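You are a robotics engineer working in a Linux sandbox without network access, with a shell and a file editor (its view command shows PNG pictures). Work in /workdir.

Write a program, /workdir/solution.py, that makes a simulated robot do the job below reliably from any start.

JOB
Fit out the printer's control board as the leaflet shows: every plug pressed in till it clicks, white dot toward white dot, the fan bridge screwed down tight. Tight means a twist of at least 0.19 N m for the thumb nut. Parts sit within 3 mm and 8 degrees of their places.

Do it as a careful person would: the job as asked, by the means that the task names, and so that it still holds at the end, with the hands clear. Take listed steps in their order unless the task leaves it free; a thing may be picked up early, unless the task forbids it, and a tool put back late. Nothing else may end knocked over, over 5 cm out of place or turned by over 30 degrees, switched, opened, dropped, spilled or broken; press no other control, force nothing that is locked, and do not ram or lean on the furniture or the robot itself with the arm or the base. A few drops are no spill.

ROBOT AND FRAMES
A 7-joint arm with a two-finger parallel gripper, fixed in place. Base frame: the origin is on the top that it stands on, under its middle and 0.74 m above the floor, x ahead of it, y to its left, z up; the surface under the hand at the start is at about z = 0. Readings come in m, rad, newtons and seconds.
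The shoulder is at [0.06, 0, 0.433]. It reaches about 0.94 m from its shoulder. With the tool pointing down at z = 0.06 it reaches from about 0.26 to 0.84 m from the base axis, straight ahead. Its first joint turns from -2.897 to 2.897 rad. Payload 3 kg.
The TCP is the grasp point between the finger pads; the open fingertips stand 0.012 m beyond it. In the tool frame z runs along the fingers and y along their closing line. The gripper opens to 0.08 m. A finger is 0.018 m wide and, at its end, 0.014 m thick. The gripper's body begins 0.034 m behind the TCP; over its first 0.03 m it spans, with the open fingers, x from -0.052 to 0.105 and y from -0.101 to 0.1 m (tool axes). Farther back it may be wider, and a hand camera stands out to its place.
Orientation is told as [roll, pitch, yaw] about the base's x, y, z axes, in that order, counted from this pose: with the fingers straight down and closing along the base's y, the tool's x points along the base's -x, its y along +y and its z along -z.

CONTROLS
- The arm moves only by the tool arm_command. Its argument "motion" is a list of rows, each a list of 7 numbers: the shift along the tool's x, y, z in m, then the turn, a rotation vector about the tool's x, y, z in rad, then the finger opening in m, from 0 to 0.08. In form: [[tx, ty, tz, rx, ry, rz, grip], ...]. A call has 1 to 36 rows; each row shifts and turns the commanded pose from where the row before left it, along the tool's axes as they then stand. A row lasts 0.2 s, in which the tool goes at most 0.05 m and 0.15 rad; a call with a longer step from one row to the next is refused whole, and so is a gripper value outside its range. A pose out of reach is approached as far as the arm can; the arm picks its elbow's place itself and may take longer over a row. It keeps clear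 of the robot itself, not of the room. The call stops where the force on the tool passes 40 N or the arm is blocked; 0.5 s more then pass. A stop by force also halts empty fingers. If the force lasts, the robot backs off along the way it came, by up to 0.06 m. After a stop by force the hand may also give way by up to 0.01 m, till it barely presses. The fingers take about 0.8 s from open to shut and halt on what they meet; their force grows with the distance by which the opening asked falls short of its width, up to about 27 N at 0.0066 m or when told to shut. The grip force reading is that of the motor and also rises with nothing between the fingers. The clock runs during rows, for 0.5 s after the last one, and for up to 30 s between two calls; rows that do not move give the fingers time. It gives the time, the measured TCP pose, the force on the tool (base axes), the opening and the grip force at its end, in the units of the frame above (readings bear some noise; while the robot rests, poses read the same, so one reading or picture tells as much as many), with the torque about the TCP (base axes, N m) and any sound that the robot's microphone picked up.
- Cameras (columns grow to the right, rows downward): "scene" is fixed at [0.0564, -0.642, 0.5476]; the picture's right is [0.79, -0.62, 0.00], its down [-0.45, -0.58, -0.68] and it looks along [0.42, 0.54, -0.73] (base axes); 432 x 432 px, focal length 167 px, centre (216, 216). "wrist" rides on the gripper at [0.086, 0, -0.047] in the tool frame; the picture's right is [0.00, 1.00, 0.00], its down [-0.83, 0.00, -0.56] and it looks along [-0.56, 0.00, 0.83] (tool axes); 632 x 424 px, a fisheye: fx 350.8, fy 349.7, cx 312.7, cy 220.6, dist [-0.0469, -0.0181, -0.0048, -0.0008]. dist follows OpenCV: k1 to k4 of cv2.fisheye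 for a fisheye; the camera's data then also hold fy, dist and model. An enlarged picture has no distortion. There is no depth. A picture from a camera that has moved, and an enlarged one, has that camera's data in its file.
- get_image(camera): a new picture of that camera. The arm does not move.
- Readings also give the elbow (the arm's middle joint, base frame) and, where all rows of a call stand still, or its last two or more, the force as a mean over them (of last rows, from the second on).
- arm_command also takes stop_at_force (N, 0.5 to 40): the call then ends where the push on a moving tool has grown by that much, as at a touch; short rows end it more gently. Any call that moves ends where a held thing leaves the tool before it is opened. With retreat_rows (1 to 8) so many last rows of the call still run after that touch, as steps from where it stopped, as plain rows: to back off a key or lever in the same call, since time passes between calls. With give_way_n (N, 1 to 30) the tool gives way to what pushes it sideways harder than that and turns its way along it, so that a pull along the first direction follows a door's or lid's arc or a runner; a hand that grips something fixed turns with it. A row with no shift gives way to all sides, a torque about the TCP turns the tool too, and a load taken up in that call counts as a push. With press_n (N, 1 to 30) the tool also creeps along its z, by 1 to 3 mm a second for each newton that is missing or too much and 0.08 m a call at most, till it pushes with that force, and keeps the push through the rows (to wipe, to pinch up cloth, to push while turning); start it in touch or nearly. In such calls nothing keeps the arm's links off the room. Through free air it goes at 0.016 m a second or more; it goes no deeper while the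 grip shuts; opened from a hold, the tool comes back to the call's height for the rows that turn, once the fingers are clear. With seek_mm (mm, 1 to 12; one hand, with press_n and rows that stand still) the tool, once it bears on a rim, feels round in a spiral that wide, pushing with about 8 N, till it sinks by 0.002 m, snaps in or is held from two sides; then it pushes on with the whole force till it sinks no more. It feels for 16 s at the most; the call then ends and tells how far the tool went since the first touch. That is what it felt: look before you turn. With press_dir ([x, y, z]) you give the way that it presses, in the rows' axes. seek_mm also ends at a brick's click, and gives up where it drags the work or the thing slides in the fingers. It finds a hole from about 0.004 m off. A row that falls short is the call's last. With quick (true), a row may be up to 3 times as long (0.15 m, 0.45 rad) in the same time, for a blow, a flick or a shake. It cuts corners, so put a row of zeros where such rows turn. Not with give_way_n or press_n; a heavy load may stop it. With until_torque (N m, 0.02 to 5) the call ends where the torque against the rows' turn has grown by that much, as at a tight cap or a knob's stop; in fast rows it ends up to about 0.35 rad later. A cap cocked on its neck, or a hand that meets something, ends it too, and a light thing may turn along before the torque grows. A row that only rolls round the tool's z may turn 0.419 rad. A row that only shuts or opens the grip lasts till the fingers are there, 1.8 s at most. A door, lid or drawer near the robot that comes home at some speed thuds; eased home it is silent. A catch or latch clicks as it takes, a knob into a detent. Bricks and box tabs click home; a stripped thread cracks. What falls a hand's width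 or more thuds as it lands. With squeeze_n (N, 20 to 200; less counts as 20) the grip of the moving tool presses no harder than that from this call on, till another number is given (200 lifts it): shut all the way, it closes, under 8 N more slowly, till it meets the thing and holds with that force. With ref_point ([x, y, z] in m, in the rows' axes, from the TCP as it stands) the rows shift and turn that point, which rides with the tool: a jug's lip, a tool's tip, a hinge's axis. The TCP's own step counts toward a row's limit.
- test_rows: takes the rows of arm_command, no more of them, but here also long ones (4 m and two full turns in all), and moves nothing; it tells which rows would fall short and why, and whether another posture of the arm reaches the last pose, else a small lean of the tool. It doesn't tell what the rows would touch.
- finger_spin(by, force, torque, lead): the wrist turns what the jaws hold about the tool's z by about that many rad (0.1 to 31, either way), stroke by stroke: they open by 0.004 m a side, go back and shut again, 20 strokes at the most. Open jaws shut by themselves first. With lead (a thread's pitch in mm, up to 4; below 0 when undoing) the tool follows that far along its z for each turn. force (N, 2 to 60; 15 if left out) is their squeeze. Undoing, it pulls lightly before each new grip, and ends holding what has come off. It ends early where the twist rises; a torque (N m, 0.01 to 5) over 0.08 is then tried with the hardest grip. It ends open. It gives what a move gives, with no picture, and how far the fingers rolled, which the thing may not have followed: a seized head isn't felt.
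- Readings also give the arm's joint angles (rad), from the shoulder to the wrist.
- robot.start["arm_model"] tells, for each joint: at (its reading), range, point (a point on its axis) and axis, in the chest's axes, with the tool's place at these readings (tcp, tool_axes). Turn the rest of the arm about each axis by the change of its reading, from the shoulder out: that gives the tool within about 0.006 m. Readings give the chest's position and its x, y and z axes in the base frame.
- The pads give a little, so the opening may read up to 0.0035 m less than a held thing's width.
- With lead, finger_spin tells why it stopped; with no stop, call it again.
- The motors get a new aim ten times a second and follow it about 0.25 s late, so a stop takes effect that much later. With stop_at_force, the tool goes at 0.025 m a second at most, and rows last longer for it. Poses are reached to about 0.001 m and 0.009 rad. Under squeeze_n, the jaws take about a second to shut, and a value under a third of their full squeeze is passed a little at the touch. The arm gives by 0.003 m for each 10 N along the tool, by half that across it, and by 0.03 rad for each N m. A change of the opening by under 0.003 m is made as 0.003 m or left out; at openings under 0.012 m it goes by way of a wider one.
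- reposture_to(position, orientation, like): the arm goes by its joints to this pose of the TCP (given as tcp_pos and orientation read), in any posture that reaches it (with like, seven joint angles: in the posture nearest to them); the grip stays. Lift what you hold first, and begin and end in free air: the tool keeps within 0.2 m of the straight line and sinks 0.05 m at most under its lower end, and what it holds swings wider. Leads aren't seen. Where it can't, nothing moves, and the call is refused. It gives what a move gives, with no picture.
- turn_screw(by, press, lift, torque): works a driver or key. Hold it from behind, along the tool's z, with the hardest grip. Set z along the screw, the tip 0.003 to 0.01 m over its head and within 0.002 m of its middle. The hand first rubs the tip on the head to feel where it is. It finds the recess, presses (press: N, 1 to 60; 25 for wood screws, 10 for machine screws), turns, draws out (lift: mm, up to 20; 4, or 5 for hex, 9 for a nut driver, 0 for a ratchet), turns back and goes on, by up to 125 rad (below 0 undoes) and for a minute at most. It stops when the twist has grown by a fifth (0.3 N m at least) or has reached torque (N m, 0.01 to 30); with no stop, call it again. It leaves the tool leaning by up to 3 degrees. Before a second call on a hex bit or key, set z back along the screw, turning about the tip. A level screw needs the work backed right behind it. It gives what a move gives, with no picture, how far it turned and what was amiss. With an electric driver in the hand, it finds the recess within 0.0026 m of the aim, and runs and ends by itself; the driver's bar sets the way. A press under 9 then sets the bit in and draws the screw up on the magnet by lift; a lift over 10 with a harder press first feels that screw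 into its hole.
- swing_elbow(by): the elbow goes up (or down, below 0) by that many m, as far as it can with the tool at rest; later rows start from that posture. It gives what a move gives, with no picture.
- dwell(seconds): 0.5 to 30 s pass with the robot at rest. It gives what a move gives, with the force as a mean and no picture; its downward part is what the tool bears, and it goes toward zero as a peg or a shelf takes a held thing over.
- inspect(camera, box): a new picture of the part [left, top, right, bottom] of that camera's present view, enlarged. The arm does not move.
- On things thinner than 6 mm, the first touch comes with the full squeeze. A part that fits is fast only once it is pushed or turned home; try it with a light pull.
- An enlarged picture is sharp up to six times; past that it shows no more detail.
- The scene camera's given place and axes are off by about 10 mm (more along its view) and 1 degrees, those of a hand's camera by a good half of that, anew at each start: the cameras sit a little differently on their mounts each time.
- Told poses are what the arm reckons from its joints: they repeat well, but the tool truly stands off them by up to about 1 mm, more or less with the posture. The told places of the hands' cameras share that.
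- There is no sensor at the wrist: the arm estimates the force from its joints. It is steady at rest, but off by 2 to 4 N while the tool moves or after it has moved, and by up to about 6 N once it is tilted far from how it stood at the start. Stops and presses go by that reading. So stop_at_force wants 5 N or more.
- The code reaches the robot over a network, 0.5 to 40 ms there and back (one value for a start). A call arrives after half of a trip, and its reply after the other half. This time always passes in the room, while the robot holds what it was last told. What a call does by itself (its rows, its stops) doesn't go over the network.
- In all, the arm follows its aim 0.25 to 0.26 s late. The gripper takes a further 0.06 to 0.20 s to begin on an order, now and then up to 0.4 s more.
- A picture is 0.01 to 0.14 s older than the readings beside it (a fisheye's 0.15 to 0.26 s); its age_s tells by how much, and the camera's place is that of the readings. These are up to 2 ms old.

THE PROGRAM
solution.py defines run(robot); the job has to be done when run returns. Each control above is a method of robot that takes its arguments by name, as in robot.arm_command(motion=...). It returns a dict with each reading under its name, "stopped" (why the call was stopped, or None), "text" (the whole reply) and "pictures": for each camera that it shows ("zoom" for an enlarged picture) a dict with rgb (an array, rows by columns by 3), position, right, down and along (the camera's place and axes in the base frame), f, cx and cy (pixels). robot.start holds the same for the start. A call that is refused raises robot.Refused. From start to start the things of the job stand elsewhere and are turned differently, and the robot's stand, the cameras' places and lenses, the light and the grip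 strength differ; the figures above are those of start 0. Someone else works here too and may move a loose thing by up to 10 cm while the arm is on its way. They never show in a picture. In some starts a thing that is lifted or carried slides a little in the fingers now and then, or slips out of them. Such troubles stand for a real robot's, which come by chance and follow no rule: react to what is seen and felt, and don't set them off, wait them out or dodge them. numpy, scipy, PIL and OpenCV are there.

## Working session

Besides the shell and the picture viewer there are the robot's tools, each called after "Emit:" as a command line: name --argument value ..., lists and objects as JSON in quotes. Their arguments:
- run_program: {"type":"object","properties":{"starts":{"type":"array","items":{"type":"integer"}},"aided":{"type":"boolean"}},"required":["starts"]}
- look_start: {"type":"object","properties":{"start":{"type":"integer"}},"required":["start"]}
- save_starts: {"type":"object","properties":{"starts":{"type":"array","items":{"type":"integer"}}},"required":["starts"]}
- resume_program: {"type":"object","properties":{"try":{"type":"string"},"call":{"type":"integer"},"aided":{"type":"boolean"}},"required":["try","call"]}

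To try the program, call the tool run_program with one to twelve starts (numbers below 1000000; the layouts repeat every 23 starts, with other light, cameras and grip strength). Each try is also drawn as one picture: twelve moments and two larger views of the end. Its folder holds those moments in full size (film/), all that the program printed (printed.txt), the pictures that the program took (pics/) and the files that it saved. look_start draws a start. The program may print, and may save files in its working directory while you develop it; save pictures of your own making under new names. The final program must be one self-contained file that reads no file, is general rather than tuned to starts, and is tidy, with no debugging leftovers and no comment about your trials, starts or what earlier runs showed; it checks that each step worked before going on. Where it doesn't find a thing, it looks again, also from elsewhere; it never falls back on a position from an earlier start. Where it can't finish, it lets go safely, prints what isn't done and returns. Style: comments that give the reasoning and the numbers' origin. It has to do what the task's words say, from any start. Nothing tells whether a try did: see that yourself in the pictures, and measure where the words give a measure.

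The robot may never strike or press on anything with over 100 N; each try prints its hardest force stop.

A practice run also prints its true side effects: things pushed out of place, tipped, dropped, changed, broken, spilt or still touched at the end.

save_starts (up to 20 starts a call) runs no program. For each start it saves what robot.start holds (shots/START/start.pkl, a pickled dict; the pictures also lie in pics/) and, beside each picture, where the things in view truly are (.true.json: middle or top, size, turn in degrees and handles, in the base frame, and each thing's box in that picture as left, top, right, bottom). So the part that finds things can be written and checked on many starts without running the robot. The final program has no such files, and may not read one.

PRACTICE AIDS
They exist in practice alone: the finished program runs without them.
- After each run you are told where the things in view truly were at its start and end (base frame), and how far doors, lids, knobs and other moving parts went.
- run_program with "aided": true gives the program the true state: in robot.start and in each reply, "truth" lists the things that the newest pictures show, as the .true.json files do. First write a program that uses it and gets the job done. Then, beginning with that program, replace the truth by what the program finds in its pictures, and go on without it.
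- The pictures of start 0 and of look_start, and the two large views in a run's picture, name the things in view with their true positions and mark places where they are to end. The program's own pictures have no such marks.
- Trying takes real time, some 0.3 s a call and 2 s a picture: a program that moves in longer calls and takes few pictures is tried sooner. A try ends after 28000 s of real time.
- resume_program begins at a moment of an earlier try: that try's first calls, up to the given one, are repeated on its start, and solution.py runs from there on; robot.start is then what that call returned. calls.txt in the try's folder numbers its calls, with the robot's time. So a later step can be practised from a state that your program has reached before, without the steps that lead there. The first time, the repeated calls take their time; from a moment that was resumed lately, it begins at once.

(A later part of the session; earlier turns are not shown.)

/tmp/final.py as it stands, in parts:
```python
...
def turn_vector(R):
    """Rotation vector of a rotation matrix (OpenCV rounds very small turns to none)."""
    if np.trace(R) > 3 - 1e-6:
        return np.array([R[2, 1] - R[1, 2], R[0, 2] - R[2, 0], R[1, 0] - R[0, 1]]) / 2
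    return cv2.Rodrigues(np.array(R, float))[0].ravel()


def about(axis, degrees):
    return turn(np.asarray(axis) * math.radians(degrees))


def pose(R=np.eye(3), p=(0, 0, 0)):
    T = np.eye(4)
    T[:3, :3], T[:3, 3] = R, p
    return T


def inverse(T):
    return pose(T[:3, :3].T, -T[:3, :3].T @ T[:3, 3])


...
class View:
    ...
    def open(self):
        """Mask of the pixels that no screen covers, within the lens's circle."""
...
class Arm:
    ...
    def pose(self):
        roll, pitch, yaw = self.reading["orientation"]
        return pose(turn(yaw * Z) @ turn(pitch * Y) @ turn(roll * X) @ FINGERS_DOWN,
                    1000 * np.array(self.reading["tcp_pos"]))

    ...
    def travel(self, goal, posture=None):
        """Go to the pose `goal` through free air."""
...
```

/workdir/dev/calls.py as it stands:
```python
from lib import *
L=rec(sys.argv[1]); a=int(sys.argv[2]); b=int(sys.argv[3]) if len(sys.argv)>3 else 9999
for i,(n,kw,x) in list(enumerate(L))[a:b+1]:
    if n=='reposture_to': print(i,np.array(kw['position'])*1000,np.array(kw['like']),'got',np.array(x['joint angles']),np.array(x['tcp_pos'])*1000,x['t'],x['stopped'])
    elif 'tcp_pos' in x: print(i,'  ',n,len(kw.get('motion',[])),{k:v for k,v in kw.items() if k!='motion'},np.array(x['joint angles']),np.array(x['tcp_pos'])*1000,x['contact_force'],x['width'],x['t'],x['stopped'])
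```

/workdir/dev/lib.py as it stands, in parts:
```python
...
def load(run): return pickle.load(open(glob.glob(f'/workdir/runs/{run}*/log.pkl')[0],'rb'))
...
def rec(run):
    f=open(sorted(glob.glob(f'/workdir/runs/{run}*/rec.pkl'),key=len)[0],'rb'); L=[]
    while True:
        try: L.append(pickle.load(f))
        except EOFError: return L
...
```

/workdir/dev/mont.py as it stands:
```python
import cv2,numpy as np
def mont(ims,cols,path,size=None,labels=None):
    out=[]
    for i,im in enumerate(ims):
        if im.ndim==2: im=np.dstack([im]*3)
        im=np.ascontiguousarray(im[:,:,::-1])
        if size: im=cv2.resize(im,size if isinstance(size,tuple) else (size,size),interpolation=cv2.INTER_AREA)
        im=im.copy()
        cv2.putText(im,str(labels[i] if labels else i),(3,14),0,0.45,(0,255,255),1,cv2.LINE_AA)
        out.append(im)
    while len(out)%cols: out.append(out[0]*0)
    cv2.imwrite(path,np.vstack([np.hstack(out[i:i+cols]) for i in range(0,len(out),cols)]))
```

```bash
cd /workdir && python dev/calls.py 025_start26 730 737 | cut -c1-200; cd dev; python - <<'EOF'
from lib import *
l=pickle.load(open('/workdir/runs/025_start26/rec.pkl','rb'))
print(l[2].keys()); print(l[2]['text'][:700]); print([t for t in l[2]['truth']][:2])
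EOF
cd ..; cat > solution.py <<'EOF'
import math, numpy as np
def run(robot):
    def yaw(tag,r=None):
        t=robot.get_image(camera='wrist')['truth']
        n=min([x for x in t if x['name']=='thumb nut'],key=lambda x:abs(x['centre'][0]-.496)+abs(x['centre'][1]-.335))
        print(tag,'yaw',n['yaw'],'z',n['centre'][2],r and (r['stopped'],r.get('fingers rolled'),round(r['orientation'][2],2)))
    y0=robot.start['orientation'][2]
    def back(r):
        d=(r['orientation'][2]-y0+math.pi)%(2*math.pi)-math.pi
        robot.arm_command(motion=[[0,0,0,0,0,d/8,0.035]]*8)
    yaw('start')
    for tq in (0.09,0.09,0.09,0.09,0.09,0.09,0.12,0.15,0.17,0.18,0.19,0.20,0.21):
        r=robot.finger_spin(by=1.1,force=32,lead=0.05,torque=tq); back(r); yaw(f'spin {tq}',r)
    def stroke(roll,n,**kw):
        return robot.arm_command(motion=[[0,0,0,0,0,a,g] for a,g in [(0,0)]+[(roll,0)]*n+[(0,0)]*bool(kw)+[(0,.033)]+[(-roll,.033)]*n+[(0,.033)]],**kw)
    for i in range(3): yaw('own',stroke(0.314,4))
    for i in range(2): yaw('own fast',stroke(0.418,3))
    for i in range(3):
        try: yaw('quick',stroke(0.6,2,quick=True))
        except robot.Refused as e: print(e); yaw('quick',stroke(0.44,3,quick=True))
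    for tq in (0.19,0.195,0.20,0.21):
        r=robot.finger_spin(by=1.1,force=32,lead=0.05,torque=tq); back(r); yaw(f'spin {tq}',r)
EOF
```

```text
730    arm_command 33 {'squeeze_n': 32} [ 0.51  0.72  0.12  2.12 -0.27  0.32  0.22] [494.8 335.6  68. ] [0.4, 0.2, -0.1] 0.0328 1207.6 None
731    arm_command 33 {'squeeze_n': 32} [ 0.5   0.72  0.12  2.12 -0.27  0.32  0.21] [495.6 335.2  68.1] [0.4, -0.6, 1.2] 0.0331 1216.5 None
732    arm_command 33 {'squeeze_n': 32} [ 0.5   0.72  0.12  2.12 -0.27  0.32  0.22] [495.3 335.5  68.1] [1.1, -1.4, -0.3] 0.0328 1226.2 None
733    arm_command 33 {'squeeze_n': 32} [ 0.49  0.72  0.13  2.12 -0.29  0.32  0.23] [495.1 335.2  68.2] [0.0, -0.6, -0.7] 0.0328 1235.5 None
734    arm_command 33 {'squeeze_n': 32} [ 0.49  0.72  0.13  2.12 -0.28  0.32  0.23] [494.8 335.4  68.3] [-0.3, -0.5, -0.3] 0.0328 1244.8 None
735    arm_command 33 {'squeeze_n': 32} [ 0.51  0.72  0.11  2.12 -0.26  0.31  0.21] [494.9 335.4  68.3] [1.8, -0.2, -0.6] 0.0324 1254.2 None
736    finger_spin 0 {'by': 1.1, 'force': 32, 'lead': 0.05, 'torque': 0.21} [ 0.76  0.72 -0.08  2.12  0.17  0.31  1.  ] [495.9 335.3  68.2] [0.2, -0.3, -0.6] 0.0371 1262.8 None
737    arm_command 1 {'squeeze_n': 200} [ 0.76  0.72 -0.08  2.12  0.17  0.31  1.  ] [495.9 335.3  68.2] [0.3, -0.4, -0.6] 0.0331 1263.7 None
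dict_keys(['stopped', 'text', 't', 'tcp_pos', 'orientation', 'contact_force', 'wrist_torque', 'width', 'finger_force', 'joint angles', 'elbow', 'chest position', 'chest axes', 'truth', 'pictures', 'arm_model'])
t: 0.0
tcp_pos: [0.4479, -0.1865, 0.3401]
orientation: [0.0, 0.0, 0.0]
contact_force: [0.0, 0.0, 0.0]
wrist_torque: [0.0, 0.0, 0.0]
width: 0.0799
finger_force: 0.0
joint angles: [0.257, -0.284, -0.712, 2.566, -0.257, 0.812, -0.257]
elbow: [0.0459, -0.0601, 0.7541]
chest position: [0.0, 0.0, 0.433]
chest axes: [[1.0, -0.0002, 0.0], [0.0002, 1.0, 0.0], [0.0, 0.0, 1.0]]
[{'name': 'fan bridge', 'centre': [0.383, 0.151, 0.007], 'size': [0.22, 0.044, 0.014], 'yaw': 3.0, 'tilt': 0, 'foot_top_z': [0.0, 0.014]}, {'name': 'white spacer', 'centre': [0.395, 0.092, 0.017], 'size': [0.016, 0.016, 0.034], 'yaw': 43.0, 'tilt': 0, 'foot_top_z': [0.0, 0.034]}]
```

Emit:
resume_program --try "025_start26" --call 733 --aided true

```text
start 26: the program ran to its end; ended at 1475 s after 71 calls; force stops 0; side effects: none; picture: runs/026_start26/film.png
truly, at the start (base frame, m): fan bridge middle [0.383, 0.151, 0.007], turned 3.0 degrees; white spacer middle [0.395, 0.092, 0.017], turned 43.0 degrees; white spacer middle [0.517, 0.418, 0.017], turned 123.0 degrees; blue motor driver middle [0.368, 0.383, 0.012], turned 175.0 degrees; blue motor driver middle [0.348, 0.058, 0.008], turned -81.0 degrees; blue motor driver middle [0.239, 0.401, 0.008], turned 105.0 degrees; blue motor driver middle [0.148, 0.414, 0.008], turned -130.0 degrees; gold motor driver middle [0.274, 0.321, 0.012], turned -93.0 degrees; green terminal plug middle [0.546, 0.017, 0.008], turned 0.0 degrees; green terminal plug middle [0.521, 0.378, 0.012], turned 17.0 degrees; green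 terminal plug middle [0.62, 0.323, 0.014], turned 139.0 degrees; red fuse middle [0.566, 0.269, 0.009], turned -174.0 degrees; yellow fuse middle [0.785, 0.244, 0.003], turned -28.0 degrees; orange relay middle [0.285, 0.064, 0.009], turned 125.0 degrees; wireless module middle [0.73, 0.305, 0.026], turned 0.0 degrees; teal firmware stick middle [0.705, 0.235, 0.027], turned 0.0 degrees
truly, at the end (base frame, m): fan bridge middle [0.4, 0.335, 0.052], turned 0.0 degrees; white spacer middle [0.496, 0.335, 0.028], turned 68.0 degrees; blue motor driver middle [0.336, 0.335, 0.023], turned 1.0 degrees; blue motor driver middle [0.432, 0.335, 0.023], turned 0.0 degrees; blue motor driver middle [0.368, 0.335, 0.023], turned 0.0 degrees; blue motor driver middle [0.4, 0.335, 0.023], turned 0.0 degrees; gold motor driver middle [0.464, 0.335, 0.023], turned 0.0 degrees; green terminal plug middle [0.36, 0.26, 0.022], turned 0.0 degrees; red fuse middle [0.389, 0.26, 0.021], turned 0.0 degrees; yellow fuse middle [0.409, 0.26, 0.021], turned -1.0 degrees; orange relay middle [0.438, 0.26, 0.023], turned 0.0 degrees; wireless module middle [0.468, 0.26, 0.031], turned 0.0 degrees; teal firmware stick middle [0.495, 0.26, 0.032], turned 180.0 degrees; thumb nut middle [0.304, 0.335, 0.056], turned 8.0 degrees; thumb nut middle [0.496, 0.335, 0.056], turned 140.0 degrees; plug holder middle [0.66, 0.27, 0.006], turned 0.0 degrees
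start yaw -48.0 z 0.056 None
spin 0.09 yaw -110.0 z 0.056 (None, 1.1, -0.47)
spin 0.09 yaw -173.0 z 0.056 (None, 1.1, -0.46)
spin 0.09 yaw 149.0 z 0.056 ('the twist at the wrist rose to the torque asked for', 0.384, 0.01)
spin 0.09 yaw 154.0 z 0.056 ('the twist at the wrist rose to the torque asked for', 0.017, 0.62)
spin 0.09 yaw 156.0 z 0.056 ('the twist at the wrist rose to the torque asked for', 0.017, 0.61)
spin 0.09 yaw 157.0 z 0.056 ('the twist at the wrist rose to the torque asked for', 0.017, 0.63)
spin 0.12 yaw 148.0 z 0.056 ('the twist at the wrist rose to the torque asked for', 0.157, 0.43)
spin 0.15 yaw 144.0 z 0.056 (None, 1.1, -0.46)
spin 0.17 yaw 144.0 z 0.056 ('the twist at the wrist rose to the torque asked for', 0.0, 0.63)
spin 0.18 yaw 144.0 z 0.056 (None, 1.1, -0.46)
spin 0.19 yaw 144.0 z 0.056 ('the twist at the wrist rose to the torque asked for', 0.297, 0.27)
spin 0.2 yaw 144.0 z 0.056 ('the twist at the wrist rose to the torque asked for', 0.017, 0.62)
spin 0.21 yaw 143.0 z 0.056 (None, 1.1, -0.46)
own yaw 143.0 z 0.056 (None, None, 0.64)
own yaw 143.0 z 0.056 (None, None, 0.63)
own yaw 143.0 z 0.056 (None, None, 0.63)
own fast yaw 143.0 z 0.056 (None, None, 0.64)
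own fast yaw 143.0 z 0.056 (None, None, 0.63)
row 2 steps farther than a row can; nothing moved
quick yaw 142.0 z 0.056 (None, None, 0.64)
row 2 steps farther than a row can; nothing moved
quick yaw 141.0 z 0.056 (None, None, 0.63)
row 2 steps farther than a row can; nothing moved
quick yaw 141.0 z 0.056 (None, None, 0.64)
spin 0.19 yaw 141.0 z 0.056 (None, 1.1, -0.45)
spin 0.195 yaw 141.0 z 0.056 (None, 1.1, -0.47)
spin 0.2 yaw 140.0 z 0.056 ('the twist at the wrist rose to the torque asked for', 0.367, 0.27)
spin 0.21 yaw 140.0 z 0.056 (None, 1.1, -0.47)
```

```bash
cd /workdir && python dev/calls.py 025_start25 765 790 | grep -E "squeeze|spin" | cut -c1-60; cat > solution.py <<'EOF'
import math, numpy as np
def run(robot):
    p0=np.array(robot.start['tcp_pos']); y0=robot.start['orientation'][2]
    def yaw(tag,r=None):
        t=robot.get_image(camera='wrist')['truth']
        n=min([x for x in t if x['name']=='thumb nut'],key=lambda x:abs(x['centre'][0]-p0[0])+abs(x['centre'][1]-p0[1]))
        print(tag,'yaw',n['yaw'],r and r['stopped'],r and r.get('fingers rolled'),r and r.get('strokes'))
    def back(r):
        d=(r['orientation'][2]-y0+math.pi)%(2*math.pi)-math.pi
        robot.arm_command(motion=[[0,0,0,0,0,d/8,0.035]]*8)
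    def stroke(k,**kw):
        return robot.arm_command(motion=[[0,0,0,0,0,a,g] for a,g in [(0,0)]+[(.314,0)]*4+[(0,.033)]+[(-.314,.033)]*4+[(0,.033)]]*k,**kw)
    yaw('start')
    if abs(p0[1]-.335)<.01:
        for f in (8,14,32,32):
            r=robot.finger_spin(by=12,force=f,lead=0.05,**({'torque':2} if f>20 else {})); back(r); yaw(f'spin {f}',r)
        print(r['text'])
        tw=[]
        for i in range(24):
            a=robot.arm_command(motion=[[0,0,0,0,0,a,g] for a,g in [(0,0)]+[(.314,0)]*4])
            b=robot.arm_command(motion=[[0,0,0,0,0,0,.033]]*2)
            c=robot.arm_command(motion=[[0,0,0,0,0,-.314,.033]]*4)
            tw.append([x['wrist_torque'][2] for x in (a,b,c)]+[x['orientation'][2] for x in (a,b)])
            if i%6==5: yaw('own')
        tw=np.array(tw); print(tw.mean(0),tw.std(0),(tw[:,0]-tw[:,1]).std(),(tw[:,3]-tw[:,4]).mean(),(tw[:,3]-tw[:,4]).std())
    else:
        for s in (20,20,20,20,24,24,28,28,32,32,36,36,43,43,43): yaw(f'own {s}',stroke(3,squeeze_n=s))
        r=robot.finger_spin(by=12,force=60,lead=0.05,torque=2); back(r); yaw('spin',r)
EOF
```

```text
767    arm_command 33 {'squeeze_n': 32} [-0.24  0.53 -0.01  
768    arm_command 33 {'squeeze_n': 32} [-0.23  0.53 -0.01  
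769    arm_command 33 {'squeeze_n': 32} [-0.24  0.53 -0.01  
770    arm_command 33 {'squeeze_n': 32} [-0.24  0.53 -0.02  
771    arm_command 33 {'squeeze_n': 32} [-0.24  0.53 -0.01  
772    arm_command 33 {'squeeze_n': 32} [-0.23  0.53 -0.02  
773    arm_command 33 {'squeeze_n': 32} [-0.24  0.53 -0.01  
774    arm_command 33 {'squeeze_n': 32} [-0.23  0.53 -0.03  
775    arm_command 33 {'squeeze_n': 32} [-0.23  0.53 -0.02  
776    arm_command 33 {'squeeze_n': 32} [-0.24  0.53 -0.01  
777    arm_command 33 {'squeeze_n': 32} [-0.24  0.53 -0.01  
778    finger_spin 0 {'by': 1.1, 'force': 32, 'lead': 0.05, 
779    arm_command 1 {'squeeze_n': 200} [-0.23  0.53  0.02  
```

Emit:
resume_program --try "025_start26" --call 733 --aided true

```text
start 26: the program ran to its end; ended at 1531 s after 89 calls; force stops 1, the hardest at 50 N; side effects: cb nut1 is still touched; picture: runs/027_start26/film.png
truly, at the start (base frame, m): fan bridge middle [0.383, 0.151, 0.007], turned 3.0 degrees; white spacer middle [0.395, 0.092, 0.017], turned 43.0 degrees; white spacer middle [0.517, 0.418, 0.017], turned 123.0 degrees; blue motor driver middle [0.368, 0.383, 0.012], turned 175.0 degrees; blue motor driver middle [0.348, 0.058, 0.008], turned -81.0 degrees; blue motor driver middle [0.239, 0.401, 0.008], turned 105.0 degrees; blue motor driver middle [0.148, 0.414, 0.008], turned -130.0 degrees; gold motor driver middle [0.274, 0.321, 0.012], turned -93.0 degrees; green terminal plug middle [0.546, 0.017, 0.008], turned 0.0 degrees; green terminal plug middle [0.521, 0.378, 0.012], turned 17.0 degrees; green terminal plug middle [0.62, 0.323, 0.014], turned 139.0 degrees; red fuse middle [0.566, 0.269, 0.009], turned -174.0 degrees; yellow fuse middle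 [0.785, 0.244, 0.003], turned -28.0 degrees; orange relay middle [0.285, 0.064, 0.009], turned 125.0 degrees; wireless module middle [0.73, 0.305, 0.026], turned 0.0 degrees; teal firmware stick middle [0.705, 0.235, 0.027], turned 0.0 degrees
truly, at the end (base frame, m): fan bridge middle [0.4, 0.335, 0.052], turned 0.0 degrees; white spacer middle [0.304, 0.335, 0.028], turned 153.0 degrees; blue motor driver middle [0.336, 0.335, 0.023], turned 1.0 degrees; blue motor driver middle [0.432, 0.335, 0.023], turned 0.0 degrees; blue motor driver middle [0.368, 0.335, 0.023], turned 0.0 degrees; blue motor driver middle [0.4, 0.335, 0.023], turned 0.0 degrees; gold motor driver middle [0.464, 0.335, 0.023], turned 0.0 degrees; green terminal plug middle [0.36, 0.26, 0.022], turned 0.0 degrees; red fuse middle [0.389, 0.26, 0.021], turned 0.0 degrees; yellow fuse middle [0.409, 0.26, 0.021], turned -1.0 degrees; orange relay middle [0.438, 0.26, 0.023], turned 0.0 degrees; wireless module middle [0.468, 0.26, 0.031], turned 0.0 degrees; teal firmware stick middle [0.495, 0.26, 0.032], turned 180.0 degrees; thumb nut middle [0.304, 0.335, 0.056], turned 8.0 degrees; thumb nut middle [0.496, 0.335, 0.056], turned 144.0 degrees; plug holder middle [0.66, 0.27, 0.006], turned 0.0 degrees
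start yaw -48.0 None None None
spin 8 yaw -130.0 the arm has no room for the strokes 2.496 5
spin 14 yaw 147.0 it turns too hard, or the strokes slip, at about 0.31 N m 3.56 8
spin 32 yaw 143.0 the force on the tool passed its limit at 50 N (the readings are from after the stop); the commanded pose is now the measured one 9.774 6
spin 32 yaw 146.0 it turns too hard, or the strokes slip, at about 0.33 N m 1.431 3
t: 1413.0
tcp_pos: [0.4899, 0.3445, 0.0714]
orientation: [-0.007, -0.021, -1.059]
contact_force: [0.7, -0.7, -1.2]
mean force: [0.22, -0.76, -1.23]
wrist_torque: [0.24, 0.11, 0.21]
width: 0.0374
finger_force: 0.0
joint angles: [1.461, 0.939, -0.705, 2.032, 1.079, 0.618, 1.054]
elbow: [0.145, 0.284, 0.5691]
chest position: [0.0, 0.0, 0.433]
chest axes: [[1.0, 0.0, 0.0], [0.0, 1.0, 0.0], [0.0, 0.0, 1.0]]
stops so far: 1, the hardest at 50 N
fingers rolled: 1.431
strokes: 3
stopped: it turns too hard, or the strokes slip, at about 0.33 N m
own yaw 145.0 None None None
own yaw 145.0 None None None
own yaw 145.0 None None None
own yaw 144.0 None None None
[ 0.18125     0.14208333  0.05125    -0.622125   -0.62116667] [0.05904183 0.0562716  0.05093399 0.00236841 0.00247768] 0.038069745935001405 -0.0009583333333333341 0.0009344858955002427
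```

```bash
cd /workdir && cat > solution.py <<'EOF'
import math, numpy as np
def run(robot):
    p0=np.array(robot.start['tcp_pos']); y0=robot.start['orientation'][2]
    def yaw(tag):
        t=robot.get_image(camera='wrist')['truth']
        n=min([x for x in t if x['name']=='thumb nut'],key=lambda x:abs(x['centre'][0]-p0[0])+abs(x['centre'][1]-p0[1]))
        print(tag,'yaw',n['yaw'])
    def rows(l,**kw): return robot.arm_command(motion=[[0,0,0,0,0,a,g] for a,g in l],**kw)
    def home(r):
        from scipy.spatial.transform import Rotation as Ro
        D=np.diag([-1.,1,-1]); R=Ro.from_euler('xyz',r['orientation']).as_matrix()@D; R0=Ro.from_euler('xyz',[0,0,y0]).as_matrix()@D
        s=R.T@(p0-np.array(r['tcp_pos'])); v=Ro.from_matrix(R.T@R0).as_rotvec()
        robot.arm_command(motion=[[0,0,0,0,0,0,.033],[*s,0,0,0,.033]]+[[0,0,0,*(v/6),.033]]*6)
    def stroke(k,**kw): return rows(([(0,0)]+[(.314,0)]*4+[(0,.033)]+[(-.314,.033)]*4+[(0,.033)])*k,**kw)
    def stair(tag,g,step,n,tq,N=14,**kw):
        out=[]; d=0.08
        for i in range(N):
            rows([(0.15,.033)]*2+[(0,g),(0,g)],**kw)
            r=rows([(step,g)]*n,until_torque=round(tq,3))
            out.append(f"{tq:.2f}{'S' if r['stopped'] else '-'}")
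            if r['stopped']: home(r)
            else: rows([(0,.033)]+[(-(0.3+step*n)/3,.033)]*3)
            tq=max(0.02,tq+(d if r['stopped'] else -d)); d=max(0.015,d*0.7)
        print(tag,' '.join(out))
    weak=abs(p0[1]-.335)<.01
    stair('air',.033,0.07,3,0.08)
    stair('loose',0,0.07,3,0.08,N=8,squeeze_n=20)
    for s in ((43,) if weak else (20,26,32,43)):
        for k in range(4 if s==20 else 2): stroke(3,squeeze_n=s)
        yaw(f'own {s}')
        stair(f'tight {s}',0,0.07,3,0.22,N=12)
        if weak: stair('tight slow',0,0.02,6,0.22); stair('tight fast',0,0.2,2,0.22)
        yaw('after')
EOF
```

```text
(no output)
```

Emit:
resume_program --try "025_start26" --call 733 --aided true

```text
start 26: the program ran to its end; ended at 1565 s after 190 calls; force stops 0; side effects: none; picture: runs/028_start26/film.png
truly, at the start (base frame, m): fan bridge middle [0.383, 0.151, 0.007], turned 3.0 degrees; white spacer middle [0.395, 0.092, 0.017], turned 43.0 degrees; white spacer middle [0.517, 0.418, 0.017], turned 123.0 degrees; blue motor driver middle [0.368, 0.383, 0.012], turned 175.0 degrees; blue motor driver middle [0.348, 0.058, 0.008], turned -81.0 degrees; blue motor driver middle [0.239, 0.401, 0.008], turned 105.0 degrees; blue motor driver middle [0.148, 0.414, 0.008], turned -130.0 degrees; gold motor driver middle [0.274, 0.321, 0.012], turned -93.0 degrees; green terminal plug middle [0.546, 0.017, 0.008], turned 0.0 degrees; green terminal plug middle [0.521, 0.378, 0.012], turned 17.0 degrees; green terminal plug middle [0.62, 0.323, 0.014], turned 139.0 degrees; red fuse middle [0.566, 0.269, 0.009], turned -174.0 degrees; yellow fuse middle [0.785, 0.244, 0.003], turned -28.0 degrees; orange relay middle [0.285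, 0.064, 0.009], turned 125.0 degrees; wireless module middle [0.73, 0.305, 0.026], turned 0.0 degrees; teal firmware stick middle [0.705, 0.235, 0.027], turned 0.0 degrees
truly, at the end (base frame, m): fan bridge middle [0.4, 0.335, 0.052], turned 0.0 degrees; white spacer middle [0.304, 0.335, 0.028], turned 152.0 degrees; blue motor driver middle [0.336, 0.335, 0.023], turned 1.0 degrees; blue motor driver middle [0.432, 0.335, 0.023], turned 0.0 degrees; blue motor driver middle [0.368, 0.335, 0.023], turned 0.0 degrees; blue motor driver middle [0.4, 0.335, 0.023], turned 0.0 degrees; gold motor driver middle [0.464, 0.335, 0.023], turned 0.0 degrees; green terminal plug middle [0.36, 0.26, 0.022], turned 0.0 degrees; red fuse middle [0.389, 0.26, 0.021], turned 0.0 degrees; yellow fuse middle [0.409, 0.26, 0.021], turned -1.0 degrees; orange relay middle [0.438, 0.26, 0.023], turned 0.0 degrees; wireless module middle [0.468, 0.26, 0.031], turned 0.0 degrees; teal firmware stick middle [0.495, 0.26, 0.032], turned 180.0 degrees; thumb nut middle [0.304, 0.335, 0.056], turned 8.0 degrees; thumb nut middle [0.496, 0.335, 0.056], turned 138.0 degrees; plug holder middle [0.66, 0.27, 0.006], turned 0.0 degrees
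air 0.08- 0.02S 0.08- 0.04- 0.02S 0.04- 0.02- 0.02S 0.04S 0.05S 0.07S 0.08- 0.07- 0.05-
loose 0.08- 0.02S 0.08S 0.12- 0.09- 0.07- 0.05S 0.07-
own 43 yaw 142.0
tight 43 0.22S 0.30S 0.36- 0.32S 0.34- 0.33S 0.34- 0.33S 0.34- 0.33- 0.31- 0.30-
tight slow 0.22S 0.30- 0.24S 0.28S 0.31- 0.29- 0.28- 0.26- 0.25- 0.23S 0.25S 0.26- 0.25- 0.23-
tight fast 0.22S 0.30S 0.36- 0.32- 0.29S 0.31- 0.29- 0.28- 0.26S 0.28S 0.29- 0.28- 0.26S 0.28S
after yaw 138.0
```

Emit:
resume_program --try "025_start25" --call 775 --aided true

```text
start 25: the program crashed; ended at 1348 s after 71 calls; force stops 0; side effects: none; picture: runs/029_start25/film.png
truly, at the start (base frame, m): fan bridge middle [0.366, -0.27, 0.007], turned -45.0 degrees; white spacer middle [0.452, -0.383, 0.017], turned -154.0 degrees; white spacer middle [0.628, -0.174, 0.017], turned 142.0 degrees; blue motor driver middle [0.378, 0.074, 0.008], turned -59.0 degrees; blue motor driver middle [0.377, -0.372, 0.008], turned 80.0 degrees; blue motor driver middle [0.5, -0.047, 0.008], turned -106.0 degrees; blue motor driver middle [0.218, -0.122, 0.008], turned 165.0 degrees; gold motor driver middle [0.3, -0.364, 0.008], turned -95.0 degrees; green terminal plug middle [0.632, -0.239, 0.008], turned -46.0 degrees; green terminal plug middle [0.471, -0.423, 0.008], turned -123.0 degrees; green terminal plug middle [0.729, -0.245, 0.008], turned 79.0 degrees; red fuse middle [0.706, -0.468, 0.005], turned -87.0 degrees; yellow fuse middle [0.513, -0.386, 0.003], turned -148.0 degrees; orange relay middle [0.168, -0.138, 0.009], turned 21.0 degrees; wireless module middle [0.713, -0.414, 0.026], turned -46.0 degrees; teal firmware stick middle [0.645, -0.444, 0.027], turned -46.0 degrees
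truly, at the end (base frame, m): fan bridge middle [0.484, -0.153, 0.053], turned -45.0 degrees; white spacer middle [0.417, -0.084, 0.028], turned 124.0 degrees; green terminal plug middle [0.366, -0.14, 0.022], turned -45.0 degrees; green terminal plug middle [0.385, -0.159, 0.022], turned -45.0 degrees; green terminal plug middle [0.403, -0.177, 0.022], turned -44.0 degrees; red fuse middle [0.422, -0.196, 0.021], turned -45.0 degrees; yellow fuse middle [0.438, -0.212, 0.021], turned -45.0 degrees; orange relay middle [0.458, -0.232, 0.023], turned -45.0 degrees; wireless module middle [0.481, -0.254, 0.031], turned -45.0 degrees; teal firmware stick middle [0.498, -0.272, 0.032], turned -45.0 degrees; thumb nut middle [0.416, -0.084, 0.056], turned -124.0 degrees; thumb nut middle [0.478, -0.538, 0.007], turned -78.0 degrees; driver holder middle [0.255, -0.014, 0.006], turned -45.0 degrees; leaflet middle [0.557, 0.106, 0.133], turned -47.0 degrees; plug holder middle [0.639, -0.387, 0.006], turned -46.0 degrees
air 0.08- 0.02S 0.08- 0.04S 0.06- 0.05S 0.06S 0.08- 0.06S 0.08- 0.06- 0.05S 0.06S 0.08-
loose 0.08S 0.16- 0.10- 0.06- 0.04S 0.06S 0.07- 0.06S
Traceback (most recent call last):
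  File "solution.py", line 30, in run
    yaw(f'own {s}')
    ~~~^^^^^^^^^^^^
  File "solution.py", line 6, in yaw
    n=min([x for x in t if x['name']=='thumb nut'],key=lambda x:abs(x['centre'][0]-p0[0])+abs(x['centre'][1]-p0[1]))
ValueError: min() iterable argument is empty
```

```bash
cd /workdir; grep -i -m3 -E "torque|twist" runs/028_start26/calls.txt | cut -c1-250; tail -3 runs/028_start26/calls.txt | cut -c1-200; cat > solution.py <<'EOF'
import sys; sys.path.insert(0,'/workdir/dev')
from lib import *
def run(robot):
    arm=Arm.__new__(Arm); arm.robot=robot; arm.reading=robot.start; arm.aim=arm.pose; arm.grip=40; arm.load=np.zeros((0,16)); arm.heard=''
    arm.obstacles=lambda: np.vstack([TABLE,STAND,box((-2000,-2000,0),(2000,2000,60))[None]])
    def rows(A,B):
        S=inverse(A)@B; return [*(S[:3,3]/1000),*turn_vector(S[:3,:3]),0.04]
    first=True
    for az,lean,flip in ((21,36,1),(21,24,1),(0,36,1),(21,48,0)):
        d=about(Z,az)@X
        R=about(Z,az)@about(Y,lean)@FINGERS_DOWN@FLIPS[flip]
        A=pose(R,SHOULDER*[1,1,0]+200*d+110*Z); arm.travel(A)
        out=[]
        for z in (17,50,85):
            lo,hi=85,150
            for _ in range(6):
                r=(lo+hi)/2; M=pose(R,SHOULDER*[1,1,0]+160*d+z*Z); B=pose(R,SHOULDER*[1,1,0]+r*d+z*Z)
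                t=robot.test_rows(motion=np.array([rows(A,M),rows(M,B)]).tolist())
                if first: print(round(r),{k:v for k,v in t.items() if k not in('pictures','truth')})
                if 'short' in t['text'] and 'no row' not in t['text']: lo=r
                else: hi=r
            first=False; out.append(round(hi))
        print(az,lean,'cam up' if R[2,0]>0 else 'cam down',out)
    r=robot.arm_command(motion=[[0,0,0,0,0,.2,.04]]*4,until_torque=0.02); print(r['stopped'])
EOF
```

```text
921 1562.5 s arm_command
922 1564.8 s arm_command
923 1564.8 s get_image
```

Emit:
resume_program --try "025_start14" --call 44

```text
start 14: the program ran to its end; ended at 64 s after 87 calls; force stops 0; side effects: none; picture: runs/030_start14/film.png
truly, at the start (base frame, m): fan bridge middle [0.292, 0.169, 0.007], turned 26.0 degrees; white spacer middle [0.67, 0.105, 0.017], turned -138.0 degrees; white spacer middle [0.223, -0.273, 0.017], turned 42.0 degrees; blue motor driver middle [0.716, 0.125, 0.008], turned -80.0 degrees; blue motor driver middle [0.84, 0.154, 0.008], turned -139.0 degrees; blue motor driver middle [0.632, 0.323, 0.014], turned -14.0 degrees; blue motor driver middle [0.528, 0.24, 0.008], turned -91.0 degrees; gold motor driver middle [0.398, 0.354, 0.008], turned -92.0 degrees; green terminal plug middle [0.265, -0.062, 0.014], turned -146.0 degrees; green terminal plug middle [0.164, 0.041, 0.008], turned -67.0 degrees; green terminal plug middle [0.324, 0.064, 0.008], turned 109.0 degrees; red fuse middle [0.442, -0.049, 0.007], turned -137.0 degrees; yellow fuse middle [0.345, -0.246, 0.003], turned 134.0 degrees; orange relay middle [0.454, 0.226, 0.009], turned 21.0 degrees; wireless module middle [0.265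, -0.166, 0.026], turned -135.0 degrees; teal firmware stick middle [0.233, -0.099, 0.027], turned -135.0 degrees
truly, at the end (base frame, m): fan bridge middle [0.292, 0.169, 0.007], turned 26.0 degrees; white spacer middle [0.223, -0.273, 0.017], turned 42.0 degrees; blue motor driver middle [0.632, 0.323, 0.014], turned -14.0 degrees; blue motor driver middle [0.528, 0.24, 0.008], turned -91.0 degrees; gold motor driver middle [0.398, 0.354, 0.008], turned -92.0 degrees; green terminal plug middle [0.265, -0.062, 0.014], turned -146.0 degrees; green terminal plug middle [0.164, 0.041, 0.008], turned -67.0 degrees; green terminal plug middle [0.324, 0.064, 0.008], turned 109.0 degrees; yellow fuse middle [0.345, -0.246, 0.003], turned 134.0 degrees; orange relay middle [0.454, 0.226, 0.009], turned 21.0 degrees; wireless module middle [0.265, -0.166, 0.026], turned -135.0 degrees; teal firmware stick middle [0.233, -0.099, 0.027], turned -135.0 degrees; thumb nut middle [0.5, 0.315, 0.007], turned -83.0 degrees; thumb nut middle [0.199, 0.216, 0.007], turned 172.0 degrees; plug holder middle [0.29, -0.092, 0.006], turned -135.0 degrees
118 {'stopped': None, 'text': 'every row is in reach', 'every row is in reach': ''}
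101 {'stopped': None, 'text': "would fall short: row 2 (row 2: the arm would meet the robot's body; short by 0.016 m and 0.0 rad; no clear posture reaches the last pose from here; it does with the tool turned by [-0.087, 0.244, 0.0] rad about the base axes)", 'would fall short': "row 2 (row 2: the arm would meet the robot's body; short by 0.016 m and 0.0 rad; no clear posture reaches the last pose from here; it does with the tool turned by [-0.087, 0.244, 0.0] rad about the base axes)"}
109 {'stopped': None, 'text': "would fall short: row 2 (row 2: the arm would meet the robot's body; short by 0.007 m and 0.0 rad; no clear posture reaches the last pose from here; it does with the tool turned by [-0.209, 0.122, 0.105] rad about the base axes)", 'would fall short': "row 2 (row 2: the arm would meet the robot's body; short by 0.007 m and 0.0 rad; no clear posture reaches the last pose from here; it does with the tool turned by [-0.209, 0.122, 0.105] rad about the base axes)"}
113 {'stopped': None, 'text': "would fall short: row 2 (row 2: the arm would meet the robot's body; short by 0.004 m and 0.0 rad; no clear posture reaches the last pose from here; it does with the tool turned by [0.192, 0.07, -0.157] rad about the base axes)", 'would fall short': "row 2 (row 2: the arm would meet the robot's body; short by 0.004 m and 0.0 rad; no clear posture reaches the last pose from here; it does with the tool turned by [0.192, 0.07, -0.157] rad about the base axes)"}
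115 {'stopped': None, 'text': 'every row is in reach', 'every row is in reach': ''}
114 {'stopped': None, 'text': 'every row is in reach', 'every row is in reach': ''}
21 36 cam down [114, 120, 125]
21 24 cam down [127, 130, 133]
0 36 cam down [101, 100, 113]
21 48 cam up [121, 128, 127]
stopped in row 2: the torque grew by the amount asked; the commanded pose is now the measured one
```

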